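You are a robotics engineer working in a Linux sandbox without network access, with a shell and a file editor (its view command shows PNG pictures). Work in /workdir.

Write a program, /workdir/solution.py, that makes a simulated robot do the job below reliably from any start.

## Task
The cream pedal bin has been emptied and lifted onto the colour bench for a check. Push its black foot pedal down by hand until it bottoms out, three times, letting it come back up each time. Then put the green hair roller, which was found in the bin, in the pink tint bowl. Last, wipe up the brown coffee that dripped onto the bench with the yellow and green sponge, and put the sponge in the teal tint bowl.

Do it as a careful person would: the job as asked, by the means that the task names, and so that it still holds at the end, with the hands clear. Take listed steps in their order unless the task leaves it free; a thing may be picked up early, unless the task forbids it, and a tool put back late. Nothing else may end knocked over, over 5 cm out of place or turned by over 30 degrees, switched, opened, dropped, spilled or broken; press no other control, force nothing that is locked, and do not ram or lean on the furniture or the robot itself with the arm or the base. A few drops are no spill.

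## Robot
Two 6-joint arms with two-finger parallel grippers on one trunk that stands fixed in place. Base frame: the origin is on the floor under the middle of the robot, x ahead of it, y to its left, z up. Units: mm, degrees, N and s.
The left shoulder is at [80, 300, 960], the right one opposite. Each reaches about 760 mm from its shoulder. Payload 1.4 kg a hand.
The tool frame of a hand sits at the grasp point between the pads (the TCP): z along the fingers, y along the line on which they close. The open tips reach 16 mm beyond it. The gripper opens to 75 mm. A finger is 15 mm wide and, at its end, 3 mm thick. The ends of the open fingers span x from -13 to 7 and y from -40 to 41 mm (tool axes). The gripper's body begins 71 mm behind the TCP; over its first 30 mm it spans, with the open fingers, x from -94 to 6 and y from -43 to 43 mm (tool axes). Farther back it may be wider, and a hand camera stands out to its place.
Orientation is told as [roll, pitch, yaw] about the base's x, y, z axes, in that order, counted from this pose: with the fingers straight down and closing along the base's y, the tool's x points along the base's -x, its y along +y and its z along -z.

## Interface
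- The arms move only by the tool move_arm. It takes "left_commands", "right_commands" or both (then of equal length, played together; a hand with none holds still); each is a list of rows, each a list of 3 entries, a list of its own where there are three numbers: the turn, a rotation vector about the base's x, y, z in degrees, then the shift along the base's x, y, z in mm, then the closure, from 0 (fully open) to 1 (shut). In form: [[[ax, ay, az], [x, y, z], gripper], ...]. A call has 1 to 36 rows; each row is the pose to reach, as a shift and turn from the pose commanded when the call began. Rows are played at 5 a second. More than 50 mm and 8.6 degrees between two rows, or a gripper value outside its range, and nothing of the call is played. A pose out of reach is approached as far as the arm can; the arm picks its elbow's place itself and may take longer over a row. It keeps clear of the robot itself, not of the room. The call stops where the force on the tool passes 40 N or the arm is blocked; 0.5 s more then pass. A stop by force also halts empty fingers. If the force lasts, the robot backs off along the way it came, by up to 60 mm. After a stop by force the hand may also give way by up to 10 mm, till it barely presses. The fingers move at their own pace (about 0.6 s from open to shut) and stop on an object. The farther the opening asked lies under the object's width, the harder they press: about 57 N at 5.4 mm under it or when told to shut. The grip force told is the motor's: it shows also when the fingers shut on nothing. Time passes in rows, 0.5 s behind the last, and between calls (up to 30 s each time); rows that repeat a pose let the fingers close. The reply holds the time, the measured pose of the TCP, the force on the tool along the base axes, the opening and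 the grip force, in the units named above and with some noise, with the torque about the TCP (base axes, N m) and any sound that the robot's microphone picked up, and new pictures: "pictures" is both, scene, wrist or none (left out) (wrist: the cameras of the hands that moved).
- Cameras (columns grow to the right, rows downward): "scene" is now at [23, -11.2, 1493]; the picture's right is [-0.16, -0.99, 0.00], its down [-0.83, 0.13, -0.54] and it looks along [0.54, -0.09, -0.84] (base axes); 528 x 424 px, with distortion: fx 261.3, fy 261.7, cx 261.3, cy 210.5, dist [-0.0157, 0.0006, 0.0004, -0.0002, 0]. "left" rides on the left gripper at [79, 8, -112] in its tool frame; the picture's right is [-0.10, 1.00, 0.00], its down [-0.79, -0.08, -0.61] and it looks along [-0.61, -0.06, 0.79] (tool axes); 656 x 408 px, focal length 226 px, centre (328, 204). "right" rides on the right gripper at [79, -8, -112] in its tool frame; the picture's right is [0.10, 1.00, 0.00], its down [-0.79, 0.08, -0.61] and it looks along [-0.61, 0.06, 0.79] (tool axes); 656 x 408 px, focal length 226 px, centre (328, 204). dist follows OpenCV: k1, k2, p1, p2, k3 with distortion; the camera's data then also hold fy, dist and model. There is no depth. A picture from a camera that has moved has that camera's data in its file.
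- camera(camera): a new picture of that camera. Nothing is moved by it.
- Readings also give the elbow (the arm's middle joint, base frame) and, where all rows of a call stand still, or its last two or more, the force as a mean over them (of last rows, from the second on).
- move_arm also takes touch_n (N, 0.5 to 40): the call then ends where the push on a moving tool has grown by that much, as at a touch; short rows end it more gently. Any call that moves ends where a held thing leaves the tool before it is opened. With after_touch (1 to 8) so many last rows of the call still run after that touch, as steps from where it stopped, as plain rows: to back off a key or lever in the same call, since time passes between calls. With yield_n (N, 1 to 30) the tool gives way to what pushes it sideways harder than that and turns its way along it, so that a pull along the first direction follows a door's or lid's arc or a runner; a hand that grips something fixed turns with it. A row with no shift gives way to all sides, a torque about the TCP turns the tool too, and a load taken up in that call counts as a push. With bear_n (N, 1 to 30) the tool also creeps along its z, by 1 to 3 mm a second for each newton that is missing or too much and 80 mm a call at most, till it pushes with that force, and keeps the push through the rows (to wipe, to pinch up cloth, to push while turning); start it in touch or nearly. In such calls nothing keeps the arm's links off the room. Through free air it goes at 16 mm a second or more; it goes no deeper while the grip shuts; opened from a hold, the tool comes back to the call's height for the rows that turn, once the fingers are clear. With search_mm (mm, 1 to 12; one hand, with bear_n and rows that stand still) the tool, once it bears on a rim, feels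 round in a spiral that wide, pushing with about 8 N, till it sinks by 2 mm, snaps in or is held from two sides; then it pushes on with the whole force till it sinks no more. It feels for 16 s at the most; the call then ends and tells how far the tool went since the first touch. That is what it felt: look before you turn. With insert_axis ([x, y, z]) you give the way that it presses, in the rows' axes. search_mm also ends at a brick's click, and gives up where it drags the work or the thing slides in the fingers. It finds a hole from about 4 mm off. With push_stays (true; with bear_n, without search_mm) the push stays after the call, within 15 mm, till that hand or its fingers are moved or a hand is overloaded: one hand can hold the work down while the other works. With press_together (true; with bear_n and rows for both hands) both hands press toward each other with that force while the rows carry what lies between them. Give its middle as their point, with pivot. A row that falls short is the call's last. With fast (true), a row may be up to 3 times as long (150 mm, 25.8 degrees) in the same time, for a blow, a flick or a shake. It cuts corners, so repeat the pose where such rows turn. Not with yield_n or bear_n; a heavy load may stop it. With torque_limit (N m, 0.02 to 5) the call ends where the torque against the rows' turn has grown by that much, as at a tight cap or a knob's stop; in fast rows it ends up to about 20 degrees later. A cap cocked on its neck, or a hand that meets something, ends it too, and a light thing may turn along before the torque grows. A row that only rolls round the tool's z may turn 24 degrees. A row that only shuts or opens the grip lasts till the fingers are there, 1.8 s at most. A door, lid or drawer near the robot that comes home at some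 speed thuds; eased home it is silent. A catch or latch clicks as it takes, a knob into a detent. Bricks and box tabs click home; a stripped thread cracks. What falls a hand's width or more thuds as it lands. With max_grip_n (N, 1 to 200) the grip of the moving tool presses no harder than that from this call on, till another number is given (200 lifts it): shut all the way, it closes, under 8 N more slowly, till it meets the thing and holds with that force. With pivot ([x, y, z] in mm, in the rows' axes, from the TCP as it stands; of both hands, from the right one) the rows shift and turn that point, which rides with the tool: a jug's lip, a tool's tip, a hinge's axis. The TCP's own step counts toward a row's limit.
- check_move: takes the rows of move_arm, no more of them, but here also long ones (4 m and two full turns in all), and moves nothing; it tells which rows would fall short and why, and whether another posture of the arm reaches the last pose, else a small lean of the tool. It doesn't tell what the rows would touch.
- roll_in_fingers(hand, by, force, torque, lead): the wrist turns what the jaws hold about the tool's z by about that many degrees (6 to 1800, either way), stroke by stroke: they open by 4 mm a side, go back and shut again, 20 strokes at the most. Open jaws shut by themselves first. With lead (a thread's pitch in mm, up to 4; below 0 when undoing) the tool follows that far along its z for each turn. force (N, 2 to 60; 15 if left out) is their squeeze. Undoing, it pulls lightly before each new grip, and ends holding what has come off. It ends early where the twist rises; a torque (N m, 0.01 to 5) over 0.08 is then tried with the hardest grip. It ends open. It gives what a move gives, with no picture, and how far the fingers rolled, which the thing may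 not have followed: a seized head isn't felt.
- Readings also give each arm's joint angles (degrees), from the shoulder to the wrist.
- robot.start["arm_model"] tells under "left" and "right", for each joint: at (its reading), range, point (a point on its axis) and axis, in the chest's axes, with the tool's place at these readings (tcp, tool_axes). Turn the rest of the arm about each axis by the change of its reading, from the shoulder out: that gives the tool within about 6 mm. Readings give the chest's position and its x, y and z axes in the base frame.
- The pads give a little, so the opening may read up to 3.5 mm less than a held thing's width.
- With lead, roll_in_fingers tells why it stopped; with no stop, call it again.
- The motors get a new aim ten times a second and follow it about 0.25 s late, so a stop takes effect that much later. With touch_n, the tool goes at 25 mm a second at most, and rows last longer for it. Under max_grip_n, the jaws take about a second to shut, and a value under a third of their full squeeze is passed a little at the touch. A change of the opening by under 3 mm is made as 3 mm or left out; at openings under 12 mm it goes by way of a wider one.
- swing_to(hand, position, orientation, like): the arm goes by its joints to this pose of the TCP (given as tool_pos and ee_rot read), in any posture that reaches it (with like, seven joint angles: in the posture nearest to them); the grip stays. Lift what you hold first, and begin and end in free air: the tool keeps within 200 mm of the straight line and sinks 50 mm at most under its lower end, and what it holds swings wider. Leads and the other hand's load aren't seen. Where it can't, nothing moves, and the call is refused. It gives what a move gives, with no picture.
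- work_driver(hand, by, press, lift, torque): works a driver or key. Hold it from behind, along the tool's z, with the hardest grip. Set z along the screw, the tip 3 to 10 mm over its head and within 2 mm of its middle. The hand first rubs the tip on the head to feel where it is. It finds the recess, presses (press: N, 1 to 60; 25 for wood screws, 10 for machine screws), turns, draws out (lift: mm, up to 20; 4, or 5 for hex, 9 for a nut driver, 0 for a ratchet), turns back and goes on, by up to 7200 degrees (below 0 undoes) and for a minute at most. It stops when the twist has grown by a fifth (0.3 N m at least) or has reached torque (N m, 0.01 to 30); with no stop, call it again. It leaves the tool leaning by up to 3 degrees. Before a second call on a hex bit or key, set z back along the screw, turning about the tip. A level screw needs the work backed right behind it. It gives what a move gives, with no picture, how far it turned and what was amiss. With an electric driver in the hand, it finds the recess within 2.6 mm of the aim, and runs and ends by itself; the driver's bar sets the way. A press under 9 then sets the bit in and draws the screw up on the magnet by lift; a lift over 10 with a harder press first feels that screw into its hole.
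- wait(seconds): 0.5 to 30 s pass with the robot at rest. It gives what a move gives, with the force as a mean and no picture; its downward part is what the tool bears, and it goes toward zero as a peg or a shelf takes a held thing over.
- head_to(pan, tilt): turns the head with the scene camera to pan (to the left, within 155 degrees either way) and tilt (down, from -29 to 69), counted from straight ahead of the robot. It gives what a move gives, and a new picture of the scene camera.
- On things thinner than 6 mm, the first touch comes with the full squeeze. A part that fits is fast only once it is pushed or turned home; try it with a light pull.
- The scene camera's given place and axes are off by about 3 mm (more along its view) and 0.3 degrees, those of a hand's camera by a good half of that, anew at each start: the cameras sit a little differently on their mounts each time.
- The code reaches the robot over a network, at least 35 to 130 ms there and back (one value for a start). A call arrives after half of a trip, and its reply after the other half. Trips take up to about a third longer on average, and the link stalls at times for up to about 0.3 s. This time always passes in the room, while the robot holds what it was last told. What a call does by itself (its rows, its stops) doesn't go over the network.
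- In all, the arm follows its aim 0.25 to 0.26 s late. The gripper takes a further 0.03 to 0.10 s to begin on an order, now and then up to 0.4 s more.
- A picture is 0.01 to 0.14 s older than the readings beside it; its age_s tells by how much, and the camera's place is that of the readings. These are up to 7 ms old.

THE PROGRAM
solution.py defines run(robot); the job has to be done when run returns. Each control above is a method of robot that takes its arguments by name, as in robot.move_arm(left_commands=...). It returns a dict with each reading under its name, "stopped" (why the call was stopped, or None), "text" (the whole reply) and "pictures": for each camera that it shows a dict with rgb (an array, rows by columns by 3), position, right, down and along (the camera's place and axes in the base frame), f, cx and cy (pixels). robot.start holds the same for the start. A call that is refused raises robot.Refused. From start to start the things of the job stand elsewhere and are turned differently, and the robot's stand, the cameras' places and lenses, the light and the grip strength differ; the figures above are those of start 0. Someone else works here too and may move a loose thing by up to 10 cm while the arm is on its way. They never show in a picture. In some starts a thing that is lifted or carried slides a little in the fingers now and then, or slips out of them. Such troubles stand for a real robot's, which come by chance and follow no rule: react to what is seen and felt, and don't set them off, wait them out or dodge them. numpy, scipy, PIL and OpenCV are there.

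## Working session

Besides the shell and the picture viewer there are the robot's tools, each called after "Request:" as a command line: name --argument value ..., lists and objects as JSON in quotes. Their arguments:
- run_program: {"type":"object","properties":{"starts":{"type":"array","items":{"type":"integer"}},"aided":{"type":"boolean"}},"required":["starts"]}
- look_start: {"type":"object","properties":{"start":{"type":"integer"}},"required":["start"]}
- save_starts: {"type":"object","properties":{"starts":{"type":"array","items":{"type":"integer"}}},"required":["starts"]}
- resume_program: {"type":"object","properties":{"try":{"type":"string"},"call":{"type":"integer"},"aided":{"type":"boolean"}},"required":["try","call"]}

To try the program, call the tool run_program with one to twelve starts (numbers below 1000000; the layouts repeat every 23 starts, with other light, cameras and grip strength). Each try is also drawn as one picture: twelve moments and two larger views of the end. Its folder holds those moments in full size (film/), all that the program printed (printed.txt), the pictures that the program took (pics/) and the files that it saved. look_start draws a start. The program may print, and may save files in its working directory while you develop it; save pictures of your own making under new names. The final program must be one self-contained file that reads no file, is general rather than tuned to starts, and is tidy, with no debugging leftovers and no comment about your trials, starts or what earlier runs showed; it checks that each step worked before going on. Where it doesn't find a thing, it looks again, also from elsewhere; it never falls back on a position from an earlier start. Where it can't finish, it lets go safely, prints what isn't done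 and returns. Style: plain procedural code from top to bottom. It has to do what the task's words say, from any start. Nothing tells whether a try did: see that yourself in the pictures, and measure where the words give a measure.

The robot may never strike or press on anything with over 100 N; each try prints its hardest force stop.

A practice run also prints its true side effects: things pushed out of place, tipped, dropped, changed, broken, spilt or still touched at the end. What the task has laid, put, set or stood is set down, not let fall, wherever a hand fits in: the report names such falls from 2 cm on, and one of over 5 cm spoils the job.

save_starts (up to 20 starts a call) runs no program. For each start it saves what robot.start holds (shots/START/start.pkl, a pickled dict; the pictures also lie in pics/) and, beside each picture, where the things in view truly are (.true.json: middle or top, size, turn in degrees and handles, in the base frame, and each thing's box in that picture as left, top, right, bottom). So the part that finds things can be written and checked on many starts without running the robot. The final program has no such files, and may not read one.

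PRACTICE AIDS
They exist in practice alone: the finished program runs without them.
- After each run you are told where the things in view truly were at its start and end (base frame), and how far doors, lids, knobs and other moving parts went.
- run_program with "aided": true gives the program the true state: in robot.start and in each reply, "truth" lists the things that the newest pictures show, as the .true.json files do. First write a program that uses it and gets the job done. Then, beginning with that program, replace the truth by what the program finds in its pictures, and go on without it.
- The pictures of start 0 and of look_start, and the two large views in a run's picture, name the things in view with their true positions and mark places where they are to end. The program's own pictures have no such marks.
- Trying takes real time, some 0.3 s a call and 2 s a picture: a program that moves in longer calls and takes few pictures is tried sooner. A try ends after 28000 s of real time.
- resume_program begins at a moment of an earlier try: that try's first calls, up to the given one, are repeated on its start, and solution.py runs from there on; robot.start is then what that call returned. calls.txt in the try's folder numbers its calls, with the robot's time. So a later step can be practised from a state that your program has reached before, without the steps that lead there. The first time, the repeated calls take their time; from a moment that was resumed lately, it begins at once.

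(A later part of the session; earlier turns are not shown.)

```bash
cd /workdir && cat dev/mk.sh dev/wrap.py dev/sheet.py dev/lay.py; ls dev runs
```

```text
cd /workdir
if [ "$1" = final ]; then grep -v '#DEV$' dev/main.py > solution.py; else cat dev/main.py dev/wrap.py > solution.py; fi


import pickle as _pk, time as _tm
_run = run
class _Spy:
    def __init__(s, r): s.r = r; s.start = r.start; s.Refused = r.Refused; s.log = [('start', {}, r.start, {}, {})]; s.truth = {}
    def __getattr__(s, n):
        def f(**k):
            r = getattr(s.r, n)(**k)
            s.log.append((n, k, r, {a: dict(b) for a, b in world.items()}, {h: dict(a) for h, a in arms.items()}))
            for t in r.get('truth') or []:
                if t['name'] in ('sponge', 'hair roller'):
                    c = (t['centre'], t.get('tilt'))
                    if s.truth.get(t['name']) != c: print('      T', len(s.log) - 1, r.get('time'), t['name'], *c)
                    s.truth[t['name']] = c
            if 'heard' in r['text'] and n != 'camera': print('      call', len(s.log) - 1, r.get('time'), [l for l in r['text'].splitlines() if l.startswith('heard')])
            return r
        return f
def run(robot):
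    s = _Spy(robot); t = _tm.process_time()
    try: _run(s)
    finally:
        _pk.dump(s.log, open('log.pkl', 'wb')); print('cpu', round(_tm.process_time() - t))
import sys,pickle,cv2,numpy as np
# usage: sheet.py run cam cols scale idx...
run,cam,cols,sc=sys.argv[1],sys.argv[2],int(sys.argv[3]),float(sys.argv[4])
import glob,os
fs=sorted(glob.glob(f'/workdir/runs/{run}*/pics/*_{cam}.png'))
if len(sys.argv)>5: fs=[f for f in fs if int(os.path.basename(f)[:3]) in map(int,sys.argv[5:])]
ims=[]
for f in fs:
    im=cv2.imread(f)
    if cam=='scene': im=im[60:300,90:440]
    im=cv2.resize(im,None,fx=sc,fy=sc,interpolation=cv2.INTER_AREA if sc<1 else cv2.INTER_CUBIC)
    cv2.putText(im,os.path.basename(f)[:3],(3,18),0,.6,(0,255,255),2); ims.append(im)
while len(ims)%cols: ims.append(ims[0]*0)
cv2.imwrite('/workdir/dev/z.png',np.vstack([np.hstack(ims[i:i+cols]) for i in range(0,len(ims),cols)]))
import json,os,numpy as np
from kin import *
def layout(T):
    W={}
    for t in T:
        c=np.array(t['centre'],float)
        if t['name']=='pedal': W['pedal']=np.array([t['pivot'][0]-245,t['pivot'][1],904.])
        if t['name']=='hair roller': W['roller']=c
        if t['name']=='sponge':
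            q=np.array(t['corners'])[:,:2]; e=max((q[1]-q[0],q[2]-q[1]),key=np.linalg.norm)
            W['sponge']=c; W['syaw']=np.degrees(np.arctan2(e[1],e[0]))
    for t in T:
        if t['name']=='tint bowl':
            c=np.array(t['centre'],float); a=np.radians(t['yaw']); c[:2]-=18*np.array([np.cos(a),np.sin(a)])
            d=c[1]-W['pedal'][1]
            k='pink' if d<0 else 'teal' if d<310 else 'black'
            W[k]=c; W[k+'_yaw']=t['yaw']
    return W
def load(s): return layout(json.load(open(f'/workdir/shots/{s}/pics/000_scene.true.json'))['things'])
SS=[s for s in range(23) if s not in(4,8)]
def cyl(C,c,r,top):
    a=np.hypot(C[:,0]-c[0],C[:,1]-c[1])-r; b=C[:,2]-top
    return np.hypot(np.maximum(a,0),np.maximum(b,0))+np.minimum(np.maximum(a,b),0)
def box(C,c,yaw,hx,hy,top):
    t=np.radians(yaw); d=C[:,:2]-c[:2]
    q=np.c_[abs(d@[np.cos(t),np.sin(t)])-hx,abs(d@[-np.sin(t),np.cos(t)])-hy,C[:,2]-top]
def clear(W,C,r,skip=()):
    d={'bench':C[:,2]-860,'bin':cyl(C,W['pedal']+[150,0,0],125,1230),'pedal':box(C,W['pedal'],0,24,40,904),
       'roller':cyl(C,W['roller'],19,915),'sponge':box(C,W['sponge'],W['syaw'],45,30,892)}
    for k in('pink','teal','black'):
        if k in W: d[k]=cyl(C,W[k],70,916)
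    return {k:(v-r).min() for k,v in d.items() if k not in skip}
def ok(h,p,R,m=8):
    o=posture(h,p,R); q=o['q']
    return o['reach']>m and abs(q[3])<84 and abs(q[4])<75 and abs(q[5])<112
dev:
base.py
cal.py
col.py
e1.py
e2.py
e3.py
e4.py
kin.py
lay.py
m0.png
m1.png
m2.png
m3.png
main.py
mk.sh
mont.py
mot.py
ov.py
ov2.py
ov3.py
res.py
see.py
sheet.py
tscene.py
wrap.py
z.png

runs:
003_start0
004_start0
005_start0
006_start2
```

```bash
cd /workdir && sed -n 322,520p dev/main.py
```

```text
def park(robot, hand):
    """Swings an empty arm out to its side, clear of the bench and of the scene camera's view."""
    if not arms[hand]['parked']:
        rise(robot, hand, HOVER + 25, 20.0)
        arms[hand]['parked'] = travel(robot, hand, np.array([200, 540 * SIDE[hand], 1010.0]),
                                      orient(60 * SIDE[hand], 20), FULL_OPENING)


# ---------------------------------------------------------------- seeing

def project(cam, points):
    """Pixels at which a camera sees points of the base frame."""
    rel = np.atleast_2d(points) - cam['position']
    depth = np.maximum(rel @ cam['along'], 5.0)
    x, y = rel @ cam['right'] / depth, rel @ cam['down'] / depth
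    if 'dist' in cam:
        k1, k2, p1, p2, k3 = cam['dist']
        r = np.minimum(x * x + y * y, 4.0)
        gain = 1 + r * (k1 + r * (k2 + r * k3))
        x, y = (x * gain + 2 * p1 * x * y + p2 * (r + 2 * x * x),
                y * gain + 2 * p2 * x * y + p1 * (r + 2 * y * y))
    return np.c_[cam['f'] * x + cam['cx'], cam.get('fy', cam['f']) * y + cam['cy']]


def back_project(cam, pixels, height):
    """Points at the given height that lie behind the pixels."""
    lens = np.array([[cam['f'], 0, cam['cx']], [0, cam.get('fy', cam['f']), cam['cy']], [0, 0, 1]])
    flat = cv2.undistortPoints(np.array(pixels, float).reshape(-1, 1, 2), lens,
                               np.array(cam.get('dist', np.zeros(5)), float))[:, 0]
    rays = cam['along'] + flat[:, :1] * cam['right'] + flat[:, 1:] * cam['down']
    return cam['position'] + rays * (height - cam['position'][2]) / np.minimum(rays[:, 2:], -1e-3)


def sample(cam, image, points):
    """Values of an image at points of the base frame; zero outside of it."""
    u = np.rint(project(cam, points.reshape(-1, 3))).astype(int)
    inside = (u >= 0).all(1) & (u < image.shape[1::-1]).all(1)
    values = np.zeros((len(u),) + image.shape[2:], image.dtype)
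    values[inside] = image[u[inside, 1], u[inside, 0]]
    return values.reshape(points.shape[:-1] + image.shape[2:])


def read_picture(cam):
    """Adds to a picture its colours relative to the white bench and a mask for each colour."""
    bench = sample(cam, cam['rgb'], level_grid(np.arange(440., 660, 6), np.arange(-560., 480, 6), BENCH))
    bench = bench.reshape(-1, 3)[bench.min(2).ravel() > 60]
    if len(bench) < 30:
        bench = cam['rgb'].reshape(-1, 3)
    white = np.median(bench[bench.min(1) >= np.median(bench.min(1))], 0)
    rgb = cv2.GaussianBlur((cam['rgb'] / white).astype(np.float32), (0, 0), 0.7)
    hue, sat, val = cv2.split(cv2.cvtColor(rgb, cv2.COLOR_RGB2HSV))
    chroma = sat * val
    between = lambda low, high: (hue > low) & (hue < high)
    view = dict(cam, tone=rgb, known=np.ones(hue.shape, bool))
    view['green'] = between(76, 164) & ((chroma > 0.07) | (sat > 0.2) & (chroma > 0.025))
    view['yellow'] = between(38, 76) & (chroma > 0.16) & (sat > 0.24)
    view['teal'] = between(164, 200) & ((chroma > 0.2) | (sat > 0.5) & (chroma > 0.07))
    view['pink'] = between(310, 355) & (chroma > 0.17)
    view['dark'] = (val < 0.45) & (chroma < 0.12) & ~view['green'] & ~view['teal']
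    view['brown'] = between(8, 46) & (sat > 0.3) & (chroma > 0.14) & (val < 0.85)
    view['bare'] = (val > 0.55) & (sat < 0.16)
    return view


def paint(cam, parts, pixels, soft, colours):
    """How much of each colour the convex parts, painted in their order, put on the pixels."""
    image = np.zeros((len(pixels), len(colours)), np.float32)
    for points, colour in parts:
        u = project(cam, points)
        hull = u[cv2.convexHull(u.astype(np.float32), returnPoints=False)[:, 0]]
        edge = np.roll(hull, -1, 0) - hull
        normal = edge[:, ::-1] * [1, -1] / (np.linalg.norm(edge, axis=1, keepdims=True) + 1e-9)
        depth = (normal.astype(np.float32) @ pixels.T - (normal * hull).sum(1, keepdims=True).astype(np.float32)).max(0)
        cover = np.clip(0.5 - depth / (2 * soft), 0, 1)[:, None]
        image += cover * (np.array([c == colour for c in colours], np.float32) - image)
    return image


def match(view, draw, spread, blurs):
    """Finds the values for which draw(values) looks like the picture; also gives the overlap, 0 to 1."""
    x = np.zeros(len(spread))
    colours = sorted({c for _, c in draw(x) if c})
    seen = np.dstack([view[c] for c in colours]).astype(np.float32)
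    others = np.any([view[c] for c in ('green', 'yellow', 'teal', 'pink') if c not in colours], 0)
    known = view['known'] & ~(cv2.dilate(others.astype(np.uint8), np.ones((3, 3))).astype(bool) & ~seen.any(2))
    for blur in blurs:
        u = project(view, np.vstack([p for p, c in draw(x * spread) if c]))
        low = np.clip(u.min(0) - 3 * blur - 3, 0, seen.shape[1::-1]).astype(int)
        high = np.clip(u.max(0) + 3 * blur + 4, 0, seen.shape[1::-1]).astype(int)
        if (high - low).min() < 6:
            return x * spread, 0.0
        stride = int(max(1, blur // 2, np.sqrt(np.prod(high - low) / 5000)))
        window = np.s_[low[1]:high[1]:stride, low[0]:high[0]:stride]
        pixels = np.dstack(np.mgrid[window][::-1]).reshape(-1, 2).astype(np.float32)
        target, weight = cv2.blur(seen, (stride | 1, stride | 1)).reshape(seen.shape)[window], known[window][..., None]
        model = lambda v: paint(view, draw(v * spread), pixels, stride, colours).reshape(target.shape)
        gain = 8 * stride / np.sqrt((high - low).sum())
        misfit = lambda v: np.r_[gain * cv2.GaussianBlur((model(v) - target) * weight, (0, 0), blur / stride).ravel(), v]
        slope = lambda v: (np.array([misfit(v + 0.02 * e) for e in np.eye(len(v))]) - misfit(v)).T / 0.02
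        x = least_squares(misfit, x, slope, max_nfev=14, xtol=1e-3, ftol=1e-3).x
    drawn = model(x)
    near = weight * cv2.dilate((drawn.max(2) > 0.5).astype(np.uint8), np.ones((7, 7)))[..., None]
    return x * spread, float((np.minimum(drawn, target) * near).sum() / ((np.maximum(drawn, target) * near).sum() + 5))


def fit(view, thing, leeway, yaw_leeway, blurs):
    """The thing's best place in a picture, the overlap there and, for a hand's camera, the hand's error."""
    parts, tcp = SHAPES[thing['shape']]['parts'], view.get('tcp')

    def draw(x):
        drawn = [(placed(points, thing['at'] + x[:2], thing['yaw'] + x[2]), colour) for points, colour in parts]
        if tcp is None:
            return drawn
        turn = Rot.from_rotvec(x[6:], degrees=True).as_matrix()
        return [(tcp + (points - tcp - x[3:6]) @ turn, colour) for points, colour in drawn]

    spread = [leeway, leeway, yaw_leeway] + ([] if tcp is None else [6, 6, 6, 3, 3, 3])
    x, overlap = match(view, draw, np.array(spread, float), blurs)
    return dict(thing, at=thing['at'] + x[:2], yaw=thing['yaw'] + x[2]), overlap, x[3:]


def blobs(mask):
    """Pixel lists of the connected parts of a mask."""
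    count, labels, stats, _ = cv2.connectedComponentsWithStats(mask.astype(np.uint8))
    return [np.argwhere(labels == k)[:, ::-1] for k in range(1, count) if stats[k, 4] >= 12]


def on_bench(point):
    return 300 < point[0] < 900 and abs(point[1]) < 700


def find(view, name):
    """Looks for the roller, the sponge or a bowl anywhere in a picture."""
    shapes = [shape for shape in SHAPES if shape.startswith(name)]
    mask = np.any([view[colour] for _, colour in SHAPES[name]['parts']], 0) & view['known']
    scale = 4 if 'tcp' in view else 1
    best, best_overlap = None, 0.68
    for blob in blobs(cv2.morphologyEx(mask.astype(np.uint8), cv2.MORPH_CLOSE, np.ones((3, 3)))):
        at = back_project(view, blob.mean(0), BENCH + SHAPES[name]['solids'][0][4] / 2)[0]
        outline = project(view, placed(np.vstack([points for points, _ in SHAPES[name]['parts']]), at, 0))
        if not on_bench(at) or not 0.3 < len(blob) / cv2.contourArea(cv2.convexHull(outline.astype(np.float32))) < 2.5:
            continue
        for shape in shapes:
            guesses = [dict(shape=shape, at=at[:2], yaw=yaw) for yaw in SHAPES[shape]['yaws']]
            guesses = sorted((fit(view, guess, 20, 10, [2 * scale])[:2] for guess in guesses), key=lambda g: -g[1])
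            thing, overlap, _ = fit(view, guesses[0][0], 20, 20, [scale, 1] if scale > 1 else [1])
            overlap -= 0.02 * (shape != name)
            if overlap > best_overlap:
                best, best_overlap = thing, overlap
    return best


def find_bin(view):
    """Finds the bin by its black pedal, base ring and lid rim against the light wall and bench."""
    dark = cv2.GaussianBlur(view['dark'].astype(np.float32), (0, 0), 1.5)
    arc = lambda radius, z: [-radius * level(a) + z * UP for a in (-60, -45, -30, 30, 45, 60)]
    marks = [(arc(125, 11), 1.0), (arc(126, BIN_HEIGHT - 3), 1.0), (arc(122, 60) + arc(122, 290), -1.0),
             (arc(160, 0), -1.0), ([[-PEDAL_AHEAD + x, y, PEDAL_TOP] for x in (-12, 12) for y in (-28, 0, 28)], 1.0)]
    places = level_grid(np.arange(520., 900, 6), np.arange(-400., 400, 6), 0).reshape(-1, 1, 3)
    yaws = range(-45, 46, 15)
    scores = np.array([sum(sign * sample(view, dark, places + placed(np.array(points), (0, 0), yaw)).mean(1)
                           for points, sign in marks) for yaw in yaws])
    turn, place = np.unravel_index(scores.argmax(), scores.shape)
    thing, overlap, _ = fit(view, dict(shape='bin', at=places[place, 0, :2], yaw=yaws[turn]), 10, 10, [2, 1])
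    return thing if scores.max() > 1.2 and overlap > 0.55 else None


def find_coffee(view):
    """Bench points of the brown patch that lies on bare bench."""
    grid = level_grid(np.arange(330., 760, 3), np.arange(-600., 600, 3), BENCH)
    brown, bare = sample(view, view['brown'], grid), sample(view, view['bare'], grid)
    best, best_score = None, 0.5
    for blob in blobs(brown):
        patch = np.zeros(brown.shape, np.uint8)
        patch[blob[:, 1], blob[:, 0]] = 1
        around = cv2.dilate(patch, np.ones((15, 15))) > cv2.dilate(patch, np.ones((7, 7)))
        size = 3 * np.ptp(blob, axis=0)
        score = bare[around].mean()
        if 25 < size.min() and size.max() < 140 and blob[:, 1].max() < len(grid) - 1 and score > best_score:
            best, best_score = grid[blob[:, 1], blob[:, 0]], score
    return best


def scene_view(robot):
    """A new picture of the scene camera, with the arms masked out."""
    view = read_picture(robot.camera(camera='scene')['pictures']['scene'])
    mask = np.zeros(view['known'].shape, np.uint8)
    for hand in SIDE:
        middles, radii = arm_balls(hand, joints_now(hand), opening_now(hand))
        depths = (middles - view['position']) @ view['along']
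        for pixel, radius, depth in zip(project(view, middles), radii, depths):
            if depth > 100:
                cv2.circle(mask, tuple(int(k) for k in pixel), int((radius + 8) * view['f'] / depth), 1, -1)
    view['known'] = mask == 0
    return view


def hand_view(robot, hand):
```

```bash
cd /workdir && sed -n 520,716p dev/main.py
```

```text
def hand_view(robot, hand):
    """A new picture of a hand's camera, with the hand masked out."""
    view = read_picture(robot.camera(camera=hand)['pictures'][hand])
    p, R = tool_pose(hand)
    finger = np.array([[x, opening_now(hand) / 2 + y, z]
                       for z, back, thick in ((FINGER_TIP, -8, 3), (-52, -82, 25), (-72, -88, 25))
                       for x in (back, 7) for y in (0, thick)])
    body = np.array(list(product((-94, 6), (-52, 52), (-58, -105))))
    mask = np.zeros(view['known'].shape, np.uint8)
    for part in (finger, finger * [1, -1, 1], body):
        cv2.fillConvexPoly(mask, cv2.convexHull(project(view, p + part @ R.T).astype(np.int32)), 1)
    return dict(view, tcp=p, known=cv2.dilate(mask, np.ones((11, 11))) == 0)


def survey(robot, needed):
    """With both arms out of the way, finds the things anew; turns the head till the needed ones are seen."""
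    for hand in SIDE:
        park(robot, hand)
    seen = {}
    for pan, tilt in ((0, 50), (-22, 56), (22, 56), (0, 66)):
        if latest.get('head') != (pan, tilt):
            latest['reply'], latest['head'] = robot.head_to(pan=pan, tilt=tilt), (pan, tilt)
        view = latest['survey'] = scene_view(robot)
        if latest.get('coffee') is None:
            latest['coffee'] = find_coffee(view)
        for name in ('bin', 'pink bowl', 'teal bowl', 'sponge', 'roller'):
            thing = seen.get(name) or (find_bin(view) if name == 'bin' else find(view, name))
            if thing:
                seen[name] = thing
            if thing and name == 'sponge':
                view = dict(view, green=view['green'] & ~silhouette(view, thing, 3))
        if all(name in seen or name == 'coffee' and latest['coffee'] is not None for name in needed):
            break
    world.update(seen)
    for name in ('sponge', 'roller'):
        if name not in seen:
            world.pop(name, None)
    missing = [name for name in needed if name not in seen and (name != 'coffee' or latest['coffee'] is None)]
    if missing:
        print('not found:', ', '.join(missing))
    return not missing


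def silhouette(view, thing, margin):
    """Mask of the pixels that a thing covers."""
    points = placed(np.vstack([points for points, _ in SHAPES[thing['shape']]['parts']]), thing['at'], thing['yaw'])
    mask = np.zeros(view['known'].shape, np.uint8)
    cv2.fillConvexPoly(mask, cv2.convexHull(np.rint(project(view, points)).astype(np.int32)), 1)
    return cv2.dilate(mask, np.ones((margin, margin))) > 0


def sight(view, name):
    """The hand's error (shift, turn) from a thing in its camera; None if the thing is not where it was."""
    thing, overlap, error = fit(view, world[name], 1.5, 2.0, [12, 5, 1.5])
    print(f'   sight {name} overlap {overlap:.2f} error {error.round(1)} dyaw {thing["yaw"] - world[name]["yaw"]:.1f}') #DEV
    if overlap < (0.65 if name == 'bin' else 0.78) or np.linalg.norm(error[:3]) > 26 or np.linalg.norm(error[3:]) > 11:
        return None
    extra = Rot.from_euler('z', world[name]['yaw'] - thing['yaw'], degrees=True)
    shift = error[:3] + np.r_[world[name]['at'] - thing['at'], 0]
    return shift, (extra * Rot.from_rotvec(error[3:], degrees=True)).as_matrix()


def as_read(p, R, error):
    """The readings at which the hand truly has this pose."""
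    return p - error[0], error[1].T @ R


# ---------------------------------------------------------------- the pedal

def plan_press():
    """The hand, the tool pose on the pedal's top and its tilt that keep best clear of the other things."""
    bin_, obstacles = world['bin'], solids()
    best = None
    for hand, aside, swing, tilt, roll in product(SIDE, (0, -14, 14), (0, -15, 15, -30, 30), (30, 35, 40, 45),
                                                  (0, -30, 30, -60, 60, -85, 85)):
        cost = 0.2 * tilt + 0.1 * abs(aside) + 0.05 * abs(swing) + 0.02 * abs(roll)
        if best and 22 - cost <= best[0]:
            continue
        tip = placed(np.array([-PEDAL_AHEAD - 2, aside, PEDAL_TOP]), bin_['at'], bin_['yaw'])
        R = orient(bearing(hand, tip) + swing, tilt, roll=roll)
        p = tip - FINGER_TIP * R[:, 2]
        poses = [joints_for(hand, p + dz * UP, R) for dz in (-PEDAL_STROKE - 4, 0, 40)]
        if min(spare_reach(q) for q in poses) < 20:
            continue
        low = obstacles.copy()
        low[low[:, 7] == PEDAL_TOP, 7] = 0
        gap = min(clearance(hand, q, 0, low, free_tips=True) for q in poses)
        if best is None or min(gap, 22) - cost > best[0]:
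            best = min(gap, 22) - cost, gap, hand, p, R
            dev = aside, swing, tilt, roll #DEV
    print('   press plan', best[1], best[2], dev) #DEV
    return best[2:] if best and best[1] > 0 else None


def lid_is_open(robot):
    """Whether the bin's dark inside shows."""
    view = scene_view(robot)
    mouth = placed(rings((20, BIN_HEIGHT), (50, BIN_HEIGHT), (80, BIN_HEIGHT)), world['bin']['at'], 0)
    return sample(view, view['dark'], mouth).mean() > 0.5


def push_to_bottom(robot, hand, p, R, first_force):
    """Pushes down harder and harder till the pedal goes no farther. Gives the force that did it, or None."""
    def push(height, force):
        q = joints_within_reach(hand, np.r_[p[:2], height], R)
        return move(robot, hand, [q + give(hand, q, -force * UP)], 10.0, rest=1)

    push(p[2], 2.0)
    top = height = tool_pose(hand)[0][2]
    clicked = False
    for force in np.arange(first_force, 42, 5.0):
        went_on = push(height - 3, force)
        clicked = clicked or 'click' in latest['heard']
        before, height = height, tool_pose(hand)[0][2]
        print(f'   push {force} travel {top - height:.1f} {tool_pose(hand)[0] - p} {latest["reply"][hand + "_ft_force"]} {latest["heard"]}') #DEV
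        down = clicked or top - height > PEDAL_STROKE - 2
        if down and (before - height < 3.5 or not went_on):
            return force if clicked or lid_is_open(robot) else None
        if not went_on or height < p[2] - PEDAL_TOP - 2 and not clicked:
            break
    return force if clicked else None


def let_pedal_up(robot, hand, p, R):
    """Takes the load off, lifts the fingers slowly and waits till the lid is down again."""
    move(robot, hand, [joints_within_reach(hand, np.r_[p[:2], tool_pose(hand)[0][2]], R)], 14.0)
    reach(robot, hand, p + 10 * UP, R, 2.0)
    reach(robot, hand, p + 25 * UP, R, 8.0)
    for _ in range(4):
        if not lid_is_open(robot):
            return True
        latest['reply'] = robot.wait(seconds=1.5)
    return False


def press_pedal(robot):
    presses, force = 0, 10.0
    for attempt in range(4):
        plan = survey(robot, ['bin']) and plan_press()
        if not plan:
            continue
        hand, p, R = plan
        back = level(world['bin']['yaw'])
        travel(robot, hand, np.r_[(p - 45 * back)[:2], HOVER + 15], R, FULL_OPENING)
        error = sight(hand_view(robot, hand), 'bin')
        if error is None and attempt == 0:
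            continue
        if error:
            p, R = as_read(p, R, error)
        move(robot, hand, [arms[hand]['aim']], rest=2, opening=0.0, max_grip_n=20)
        reach(robot, hand, p + 35 * UP, R, 15.0)
        while presses < 3:
            reach(robot, hand, p + 14 * UP, R, 8.0, within=4.0)
            needed = push_to_bottom(robot, hand, p, R, force)
            came_up = let_pedal_up(robot, hand, p, R)
            presses += needed is not None
            if needed is None or not came_up:
                break
            force = max(10.0, needed - 10)
        reach(robot, hand, np.r_[(p - 45 * back)[:2], HOVER + 15], R, 15.0)
        if presses == 3:
            return came_up or not lid_is_open(robot)
    return False


# ---------------------------------------------------------------- taking and setting down

def plan_grip(name, hands, tilts, best_tilt):
    """A grip across the thing's width that is in reach and keeps clear of the other things."""
    thing, obstacles = world[name], solids(but=[name])
    shape = SHAPES[thing['shape']]
    upright = len(shape['yaws']) == 1
    slides = (0, -8, 8, -16, 16) if name == 'sponge' else (0,)
    best = None
    for hand in hands:
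        headings = bearing(hand, thing['at']) + np.arange(-75, 76, 15) if upright else thing['yaw'] + np.array([0, 180])
        for heading, tilt, lean, slide in product(headings, tilts, (0,) if upright else (0, -5, 5, -10, 10), slides):
            swing = abs((heading - bearing(hand, thing['at']) + 180) % 360 - 180)
            cost = 0.3 * abs(tilt - best_tilt) + 0.4 * abs(lean) + 0.25 * abs(slide) + 0.03 * swing
            if best and 18 - cost <= best['score']:
                continue
            R = orient(heading, tilt, lean)
            p = np.r_[thing['at'], BENCH + shape['grip_height'] + 0.3 * abs(lean)] + slide * level(heading)
            poses = [joints_for(hand, at, R) for at in (p, p + 30 * UP, np.r_[p[:2], HOVER + 15])]
            spare = min(spare_reach(q) for q in poses)
            if spare < 8:
                continue
            gap = min(clearance(hand, q, FULL_OPENING, obstacles) for q in poses)
            score = min(gap, 18) - cost - 0.2 * max(0, 30 - spare)
            if best is None or score > best['score']:
                best = dict(score=score, gap=gap, hand=hand, p=p, R=R, heading=heading, tilt=tilt, slide=slide)
                best['lean'] = lean #DEV
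    print('   grip plan', best and {k: v for k, v in best.items() if k != 'R'}) #DEV
    return best


def holding(hand):
```

```bash
cd /workdir && sed -i 's/\[6, 6, 6, 3, 3, 3\]/[8, 8, 6, 3, 3, 3]/; s/np.linalg.norm(error\[:3\]) > 26/np.linalg.norm(error[:3]) > 32/' dev/main.py && sh dev/mk.sh && python3 -c "import solution"
```

```text
(no output)
```

Request:
run_program --starts '[0,2]' --aided true

```text
start 0: the program ran to its end; ended at 459 s after 247 calls; force stops 0; side effects: none; picture: runs/007_start0/film.png
truly, at the start (base frame, mm): pedal middle [575.0, -5.0, 899.0], turned to -0.0 degrees (shut 0.0, open 6.0); hair roller middle [545.0, -81.0, 887.0], turned 69.0 degrees; tint bowl middle [487.0, -342.0, 888.0], turned -24.0 degrees; sponge middle [514.0, 82.0, 876.0]; tint bowl middle [722.0, 216.0, 888.0], turned 179.0 degrees; tint brush middle [528.0, 530.0, 863.0], turned 0.0 degrees; tint brush middle [528.0, 600.0, 863.0], turned 0.0 degrees; tint bowl middle [735.0, 382.0, 888.0], turned -90.0 degrees; kitchen scale tare button middle [687.0, 505.0, 879.0], slid to -0.0 (shut 0.0, open 2.0); middle right top colour drawer middle [597.0, -418.0, 660.0], slid to 0.0 (shut 0.0, open 352.0); middle left colour door middle [438.0, 177.0, 458.0], turned to 0.0 degrees (shut 0.0, open 100.0)
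truly, at the end (base frame, mm): pedal middle [575.0, -5.0, 899.0], turned to -0.0 degrees (shut 0.0, open 6.0); hair roller middle [519.0, -36.0, 887.0], turned 87.0 degrees; tint bowl middle [540.0, -394.0, 888.0], turned -24.0 degrees; sponge middle [742.0, 216.0, 898.0]; tint bowl middle [721.0, 217.0, 888.0], turned 179.0 degrees; tint brush middle [528.0, 530.0, 863.0], turned 0.0 degrees; tint brush middle [528.0, 600.0, 863.0], turned 0.0 degrees; colour cream tube middle [546.0, 740.0, 869.0], turned -90.0 degrees
truly, parts that move: pedal turns from 0 (shut) to 6 (open) degrees: -0 at the start, -0 to 6.5 on the way, -0 at the end; kitchen scale tare button slides from 0 (shut) to 2 (open) mm: -0 at the start, -0 to -0 on the way, -0 at the end; middle right top colour drawer slides from 0 (shut) to 352 (open) mm: 0 at the start, 0 to 0 on the way, 0 at the end; middle left colour door turns from 0 (shut) to 100 (open) degrees: 0 at the start, 0 to 0 on the way, 0 at the end; pedal bin lid turns from 0 (shut) to 94 (open) degrees: -0 at the start, -0 to 30.3 on the way, -0 at the end; foil feed button slides from 0 (shut) to 3 (open) mm: -0 at the start, -0 to -0 on the way, -0 at the end; 30 vol developer pump slides from 0 (shut) to 13 (open) mm: -0 at the start, -0 to -0 on the way, -0 at the end; wringer crank turns from 0 (shut) to 360 (open) degrees: 0 at the start, 0 to 0 on the way, 0 at the end
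1. ] dyaw -0.9
   sight roller overlap 0.90 error [ 5.7 -3.9 -4.7 -1.7  1.2 -0.8] dyaw -0.3
   sight roller overlap 0.93 error [12.4 -2.6 -8.4 -1.3  1.6 -0.9] dyaw 0.1
   miss [-35.1  -3.9 -17.1]
   grip plan {'score': np.float64(1.8521866737390993), 'gap': np.float64(5.843403596815485), 'hand': 'left', 'p': array([515.66205781,  80.99774692, 885.5       ]), 'heading': np.float64(40.70382750453351), 'tilt': 40, 'slide': 0, 'lean': -5}
   sight sponge overlap 0.95 error [-0.1 -2.6 -3.8  3.  -2.3  1.8] dyaw -0.7
   sight sponge overlap 0.95 error [-1.4 -3.1 -1.5  2.6 -2.1  1.9] dyaw -0.7
   sight sponge overlap 0.83 error [-1.3 -1.2  2.6  3.7 -4.6  1.6] dyaw -0.2
   miss [-0.5 -1.1  2.6]
      T 216 383.5 sponge [517.0, 80.0, 878.0] None
      T 217 385.6 sponge [518.0, 81.0, 943.0] None
   wipe plan (0, 39, np.float64(75.0), np.float64(102.0))
      T 218 389.0 sponge [530.0, 326.0, 917.0] None
      T 219 390.5 sponge [530.0, 326.0, 885.0] None
      T 220 392.3 sponge [528.0, 326.0, 879.0] None
   wipe height -1.181919348853853
      T 221 400.0 sponge [513.0, 237.0, 878.0] None
      T 222 407.8 sponge [541.0, 314.0, 877.0] None
      T 223 409.8 sponge [540.0, 325.0, 917.0] None
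      T 224 411.7 sponge [505.0, 401.0, 916.0] None
   brownness 0.05 1.0
   wipe plan (0, 39, np.float64(74.0), np.float64(96.0))
      T 226 413.6 sponge [534.0, 327.0, 922.0] None
      T 227 415.1 sponge [534.0, 327.0, 884.0] None
      T 228 416.9 sponge [532.0, 327.0, 879.0] None
   wipe height -0.2819193488538758
      T 229 424.7 sponge [521.0, 243.0, 878.0] None
      T 230 432.4 sponge [546.0, 316.0, 878.0] None
      T 231 434.4 sponge [548.0, 328.0, 917.0] None
      T 232 436.4 sponge [508.0, 401.0, 917.0] None
   brownness 0.027 1.0
   bowl plan (0, 24, 0, 29, 25)
      T 234 440.3 sponge [690.0, 224.0, 964.0] None
   sight teal bowl overlap 0.95 error [-4.   0.  -3.8  0.1 -1.3  2.7] dyaw -1.5
      T 236 442.3 sponge [742.0, 213.0, 959.0] None
      T 237 443.1 sponge [742.0, 214.0, 956.0] None
   sight teal bowl overlap 0.98 error [-1.7 -3.1 -2.   1.3  1.6  1.6] dyaw -0.9
      T 239 444.6 sponge [739.0, 215.0, 905.0] None
      T 240 445.3 sponge [739.0, 216.0, 909.0] None
      T 241 447.7 sponge [739.0, 217.0, 902.0] None
      T 242 450.1 sponge [742.0, 216.0, 898.0] None
   lies_in sponge 1.0 6191.783657081992
NOT DONE: press the pedal three times
NOT DONE: put the roller in the pink bowl
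done: wipe up the coffee
done: put the sponge in the teal bowl
cpu 20

start 2: the program ran to its end; ended at 394 s after 214 calls; force stops 5, the hardest at 43 N; side effects: none; picture: runs/007_start2/film.png
truly, at the start (base frame, mm): pedal middle [545.0, -5.0, 899.0], turned to -0.0 degrees (shut 0.0, open 6.0); hair roller middle [524.0, -250.0, 887.0], turned -29.0 degrees; tint bowl middle [489.0, -427.0, 888.0], turned -149.0 degrees; sponge middle [500.0, 162.0, 876.0]; tint bowl middle [689.0, 206.0, 888.0], turned -176.0 degrees; tint brush middle [499.0, 530.0, 863.0], turned 0.0 degrees; middle right top colour drawer middle [597.0, -418.0, 660.0], slid to 0.0 (shut 0.0, open 352.0); tint bowl middle [706.0, 382.0, 888.0], turned -90.0 degrees; tint brush middle [499.0, 600.0, 863.0], turned 0.0 degrees; kitchen scale tare button middle [658.0, 505.0, 879.0], slid to -0.0 (shut 0.0, open 2.0); hair tress middle [794.0, -322.0, 863.0], its own corners [[665.0, -279.0, 863.0], [663.0, -354.0, 863.0], [923.0, -359.0, 863.0], [924.0, -284.0, 863.0]], 100% lying open; hair tress middle [794.0, -222.0, 863.0], its own corners [[665.0, -179.0, 863.0], [663.0, -254.0, 864.0], [922.0, -259.0, 863.0], [924.0, -184.0, 863.0]], 100% lying open; hair tress middle [794.0, -422.0, 863.0], its own corners [[665.0, -379.0, 863.0], [663.0, -454.0, 863.0], [923.0, -459.0, 863.0], [924.0, -384.0, 864.0]], 100% lying open; pedal bin middle [695.0, -5.0, 1032.0], turned -90.0 degrees; kitchen scale middle [744.0, 560.0, 869.0], turned -90.0 degrees
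truly, at the end (base frame, mm): pedal middle [545.0, -5.0, 899.0], turned to -0.0 degrees (shut 0.0, open 6.0); hair roller middle [505.0, -419.0, 891.0], turned -52.0 degrees; tint bowl middle [489.0, -427.0, 888.0], turned -149.0 degrees; sponge middle [534.0, 107.0, 893.0]; tint bowl middle [689.0, 206.0, 888.0], turned -176.0 degrees; tint brush middle [499.0, 600.0, 863.0], turned 0.0 degrees; tint brush middle [515.0, 526.0, 863.0], turned 3.0 degrees
truly, parts that move: pedal turns from 0 (shut) to 6 (open) degrees: -0 at the start, -0 to 6.5 on the way, -0 at the end; middle right top colour drawer slides from 0 (shut) to 352 (open) mm: 0 at the start, 0 to 0 on the way, 0 at the end; kitchen scale tare button slides from 0 (shut) to 2 (open) mm: -0 at the start, -0 to -0 on the way, -0 at the end; pedal bin lid turns from 0 (shut) to 94 (open) degrees: -0 at the start, -0 to 25.2 on the way, -0 at the end; 30 vol developer pump slides from 0 (shut) to 13 (open) mm: -0 at the start, -0 to -0 on the way, -0 at the end; middle left colour door turns from 0 (shut) to 100 (open) degrees: 0 at the start, 0 to 0 on the way, 0 at the end; foil feed button slides from 0 (shut) to 3 (open) mm: -0 at the start, -0 to -0 on the way, -0 at the end; flat iron arm turns from 9 (shut) to 0 (open) degrees: 9 at the start, 9 to 9 on the way, 9 at the end
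.94 error [-11.7   0.7   4.8  -2.4   0.7   0.6] dyaw -0.2
      T 177 340.6 sponge [528.0, 102.0, 885.0] None
      T 178 341.4 sponge [532.0, 103.0, 887.0] None
      T 179 342.3 sponge [534.0, 104.0, 888.0] None
      T 180 343.1 sponge [534.0, 106.0, 888.0] None
      T 181 None sponge [534.0, 106.0, 889.0] None
   sight sponge overlap 0.91 error [-26.5   3.5 -23.1   8.5 -38.2  -3.1] dyaw 0.6
      T 182 345.3 sponge [518.0, 102.0, 876.0] None
   grip plan {'score': np.float64(14.970978756811592), 'gap': np.float64(19.9273827170723), 'hand': 'left', 'p': array([513.54821649, 105.40303142, 884.        ]), 'heading': np.float64(285.8106487353316), 'tilt': 45, 'slide': 0, 'lean': 0}
   sight sponge overlap 0.93 error [-7.2  1.5  3.3 -1.5  1.5  1.7] dyaw -0.9
      T 187 357.5 sponge [519.0, 101.0, 877.0] None
      T 188 358.3 sponge [521.0, 101.0, 878.0] None
      T 189 359.1 sponge [520.0, 102.0, 877.0] None
      T 190 359.9 sponge [519.0, 102.0, 876.0] None
   sight sponge overlap 0.94 error [-9.8  1.2  5.2 -2.4  0.7  2.2] dyaw -1.0
      T 192 361.7 sponge [534.0, 102.0, 888.0] None
      T 193 362.6 sponge [536.0, 103.0, 889.0] None
      T 194 363.4 sponge [540.0, 105.0, 891.0] None
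      T 195 364.2 sponge [537.0, 106.0, 890.0] None
   sight sponge overlap 0.89 error [-27.9   6.6 -23.2   8.1 -40.8  -1.4] dyaw 1.0
      T 197 366.3 sponge [518.0, 102.0, 876.0] None
   grip plan {'score': np.float64(14.923943971981533), 'gap': np.float64(18.285420299928287), 'hand': 'left', 'p': array([514.00808817, 105.13062798, 884.        ]), 'heading': np.float64(284.2348196147618), 'tilt': 45, 'slide': 0, 'lean': 0}
   sight sponge overlap 0.94 error [-6.9  1.   3.2 -1.8  1.1  2. ] dyaw -1.1
      T 202 379.1 sponge [521.0, 100.0, 878.0] None
      T 203 379.9 sponge [522.0, 101.0, 878.0] None
      T 205 381.5 sponge [524.0, 104.0, 879.0] None
   sight sponge overlap 0.93 error [-17.6  -2.3  -0.6  -0.9  -5.9   2. ] dyaw -1.1
      T 207 383.4 sponge [534.0, 101.0, 884.0] None
      T 208 384.2 sponge [544.0, 103.0, 889.0] None
      T 209 385.0 sponge [547.0, 108.0, 892.0] None
      T 210 385.8 sponge [537.0, 108.0, 893.0] None
   sight sponge overlap 0.48 error [-36.   18.   -0.7  -9.7  10.7   8.1] dyaw -3.9
      T 212 387.8 sponge [532.0, 106.0, 893.0] None
      T 213 393.4 sponge [534.0, 107.0, 893.0] None
done: press the pedal three times
done: put the roller in the pink bowl
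NOT DONE: wipe up the coffee
NOT DONE: put the sponge in the teal bowl
cpu 18
```

```bash
cd /workdir; cat runs/007_start0/printed.txt | cut -c1-220 | head -170
```

```text
      T 1 1.6 hair roller [545.0, -81.0, 887.0] 0
      T 1 1.6 sponge [514.0, 82.0, 876.0] None
   press plan 26.483085085644348 right (0, 0, 35, 60)
   sight bin overlap 0.85 error [  7.9   0.9 -17.2  -1.1   1.7  -3.8] dyaw 1.6
   push 10.0 travel 4.2 [ -8.17251462  -2.61876619 -11.17998103] [-0.8, 1.1, 14.0] 
   push 15.0 travel 19.5 [-10.67251462  -2.71876619 -26.47998103] [0.1, -0.3, 15.4] 
      call 15 32.1 ['heard: click']
   push 20.0 travel 40.2 [-12.27251462  -3.51876619 -47.17998103] [-1.8, 0.1, 19.0] heard: click
   push 25.0 travel 48.4 [-14.37251462  -3.51876619 -55.37998103] [-0.7, 1.2, 28.1] 
right arm stopped: stopped in row 6 (right hand): the arm was blocked (hand on something outside); the commanded pose is now the measured one
   push 30.0 travel 29.3 [ -3.07251462   1.18123381 -36.27998103] [-10.7, -4.9, 5.2] 
      call 19 43.2 ['heard: thud']
   push 20.0 travel 34.7 [-56.77251462 -29.51876619 -69.17998103] [-5.5, -0.6, 32.1] 
   press plan 26.48927377275041 right (0, 0, 35, 60)
   sight bin overlap 0.87 error [ 21.6   5.8 -10.7   1.2   8.3  -1.7] dyaw 1.6
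   push 20.0 travel 30.5 [-52.08405339 -26.06008654 -64.20202355] [-7.5, 0.6, 36.0] 
   press plan 26.488593329524264 right (0, 0, 35, 60)
   sight bin overlap 0.87 error [ 21.9   6.6 -10.4   0.5   8.3  -2. ] dyaw 1.7
   push 20.0 travel 28.2 [-52.84072619 -27.13505171 -63.2121435 ] [-6.3, 1.3, 37.7] 
   press plan 26.475015639975794 right (0, 0, 35, 60)
   sight bin overlap 0.89 error [ 23.2   5.8 -11.1   1.    8.4  -1.8] dyaw 1.7
   push 20.0 travel 28.7 [-52.48271553 -27.2215452  -64.57188578] [-9.9, -1.7, 36.2] 
   grip plan {'score': np.float64(13.435478620472779), 'gap': np.float64(15.385478620472778), 'hand': 'right', 'p': array([545.53342118, -80.00991016, 893.        ]), 'heading': np.float64(39.37478056987689), 'tilt': 35,
   sight roller overlap 0.90 error [ 3.1  0.5 -6.9 -0.1  2.1 -0.8] dyaw 0.4
      T 99 221.0 hair roller [545.0, -71.0, 887.0] 0
   sight roller overlap 0.92 error [ 2.3 -8.3 -8.2 -0.7  1.7 -2.5] dyaw 0.7
      T 104 226.2 hair roller [545.0, -69.0, 887.0] 0
   sight roller overlap 0.93 error [  0.  -16.1  -4.2   2.9  -0.5  -1.4] dyaw 0.2
   miss [-24.    4.2 -13.3]
      T 110 232.7 hair roller [538.0, -61.0, 887.0] 0
   grip plan {'score': np.float64(13.05), 'gap': np.float64(20.77227697078952), 'hand': 'right', 'p': array([539.65247834, -60.56824237, 893.        ]), 'heading': np.float64(41.52734127206985), 'tilt': 45, 'slide': 0, '
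   sight roller overlap 0.89 error [ 3.  -0.2 -8.9  1.4  1.2 -0.8] dyaw 0.4
      T 117 247.1 hair roller [538.0, -60.0, 887.0] 0
      T 118 248.1 hair roller [534.0, -54.0, 887.0] 0
   sight roller overlap 0.91 error [  5.1  -7.8 -10.2   2.7  -1.7  -2.6] dyaw 0.8
      T 120 250.3 hair roller [533.0, -53.0, 887.0] 0
      T 122 252.2 hair roller [533.0, -52.0, 887.0] 0
      T 123 253.2 hair roller [532.0, -49.0, 887.0] 0
   sight roller overlap 0.95 error [  7.9 -15.8  -6.    1.5   0.1  -0.4] dyaw -0.1
      T 125 255.2 hair roller [531.0, -48.0, 887.0] 0
      T 128 258.7 hair roller [529.0, -42.0, 887.0] 0
   miss [-25.1  11.8 -12.2]
      T 129 260.3 hair roller [519.0, -36.0, 887.0] 0
   grip plan {'score': np.float64(14.467905187494003), 'gap': np.float64(16.281602942375816), 'hand': 'right', 'p': array([520.8918665 , -35.77094797, 893.        ]), 'heading': np.float64(14.825623394544099), 'tilt': 30
   sight roller overlap 0.90 error [ 6.7  0.4 -5.3 -2.5  1.8 -1.1] dyaw 0.1
   sight roller overlap 0.89 error [ 6.6 -2.5 -5.3 -1.3  1.7 -1.8] dyaw 0.3
   sight roller overlap 0.94 error [12.6 -2.  -8.1 -1.2  1.5 -1.4] dyaw 0.1
   miss [-37.8  -3.1 -17. ]
   grip plan {'score': np.float64(14.455326085896157), 'gap': np.float64(16.23627313449294), 'hand': 'right', 'p': array([520.65659897, -35.73653801, 893.        ]), 'heading': np.float64(14.84146818741345), 'tilt': 30, 
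   sight roller overlap 0.89 error [ 6.3 -0.1 -4.7 -2.8  1.6 -0.7] dyaw 0.1
   sight roller overlap 0.88 error [ 6.1 -2.9 -5.  -2.   1.4 -1.3] dyaw 0.1
   sight roller overlap 0.93 error [11.2 -3.4 -7.7 -0.3  1.  -0.7] dyaw 0.1
   miss [-38.7  -2.5 -16.8]
   grip plan {'score': np.float64(14.366146058905995), 'gap': np.float64(16.171202958154833), 'hand': 'right', 'p': array([520.79281672, -35.69737973, 893.        ]), 'heading': np.float64(14.83782082931394), 'tilt': 30,
   sight roller overlap 0.91 error [ 6.  -0.2 -6.1 -2.   1.1 -1. ] dyaw 0.0
   sight roller overlap 0.88 error [ 6.  -1.6 -4.1 -1.7  2.4 -2. ] dyaw 0.2
   sight roller overlap 0.95 error [13.  -1.4 -8.8 -1.1  1.8 -0.6] dyaw 0.2
   miss [-37.7   0.  -17.4]
   grip plan {'score': np.float64(14.303438265534673), 'gap': np.float64(16.110662867194577), 'hand': 'right', 'p': array([520.75325426, -35.603553  , 893.        ]), 'heading': np.float64(14.848722168973723), 'tilt': 30
   sight roller overlap 0.90 error [ 9.2 -0.9 -6.5 -2.1  1.9  1. ] dyaw -0.9
   sight roller overlap 0.90 error [ 5.7 -3.9 -4.7 -1.7  1.2 -0.8] dyaw -0.3
   sight roller overlap 0.93 error [12.4 -2.6 -8.4 -1.3  1.6 -0.9] dyaw 0.1
   miss [-35.1  -3.9 -17.1]
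   grip plan {'score': np.float64(1.8521866737390993), 'gap': np.float64(5.843403596815485), 'hand': 'left', 'p': array([515.66205781,  80.99774692, 885.5       ]), 'heading': np.float64(40.70382750453351), 'tilt': 40, '
   sight sponge overlap 0.95 error [-0.1 -2.6 -3.8  3.  -2.3  1.8] dyaw -0.7
   sight sponge overlap 0.95 error [-1.4 -3.1 -1.5  2.6 -2.1  1.9] dyaw -0.7
   sight sponge overlap 0.83 error [-1.3 -1.2  2.6  3.7 -4.6  1.6] dyaw -0.2
   miss [-0.5 -1.1  2.6]
      T 216 383.5 sponge [517.0, 80.0, 878.0] None
      T 217 385.6 sponge [518.0, 81.0, 943.0] None
   wipe plan (0, 39, np.float64(75.0), np.float64(102.0))
      T 218 389.0 sponge [530.0, 326.0, 917.0] None
      T 219 390.5 sponge [530.0, 326.0, 885.0] None
      T 220 392.3 sponge [528.0, 326.0, 879.0] None
   wipe height -1.181919348853853
      T 221 400.0 sponge [513.0, 237.0, 878.0] None
      T 222 407.8 sponge [541.0, 314.0, 877.0] None
      T 223 409.8 sponge [540.0, 325.0, 917.0] None
      T 224 411.7 sponge [505.0, 401.0, 916.0] None
   brownness 0.05 1.0
   wipe plan (0, 39, np.float64(74.0), np.float64(96.0))
      T 226 413.6 sponge [534.0, 327.0, 922.0] None
      T 227 415.1 sponge [534.0, 327.0, 884.0] None
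      T 228 416.9 sponge [532.0, 327.0, 879.0] None
   wipe height -0.2819193488538758
      T 229 424.7 sponge [521.0, 243.0, 878.0] None
      T 230 432.4 sponge [546.0, 316.0, 878.0] None
      T 231 434.4 sponge [548.0, 328.0, 917.0] None
      T 232 436.4 sponge [508.0, 401.0, 917.0] None
   brownness 0.027 1.0
   bowl plan (0, 24, 0, 29, 25)
      T 234 440.3 sponge [690.0, 224.0, 964.0] None
   sight teal bowl overlap 0.95 error [-4.   0.  -3.8  0.1 -1.3  2.7] dyaw -1.5
      T 236 442.3 sponge [742.0, 213.0, 959.0] None
      T 237 443.1 sponge [742.0, 214.0, 956.0] None
   sight teal bowl overlap 0.98 error [-1.7 -3.1 -2.   1.3  1.6  1.6] dyaw -0.9
      T 239 444.6 sponge [739.0, 215.0, 905.0] None
      T 240 445.3 sponge [739.0, 216.0, 909.0] None
      T 241 447.7 sponge [739.0, 217.0, 902.0] None
      T 242 450.1 sponge [742.0, 216.0, 898.0] None
   lies_in sponge 1.0 6191.783657081992
NOT DONE: press the pedal three times
NOT DONE: put the roller in the pink bowl
done: wipe up the coffee
done: put the sponge in the teal bowl
cpu 20
```

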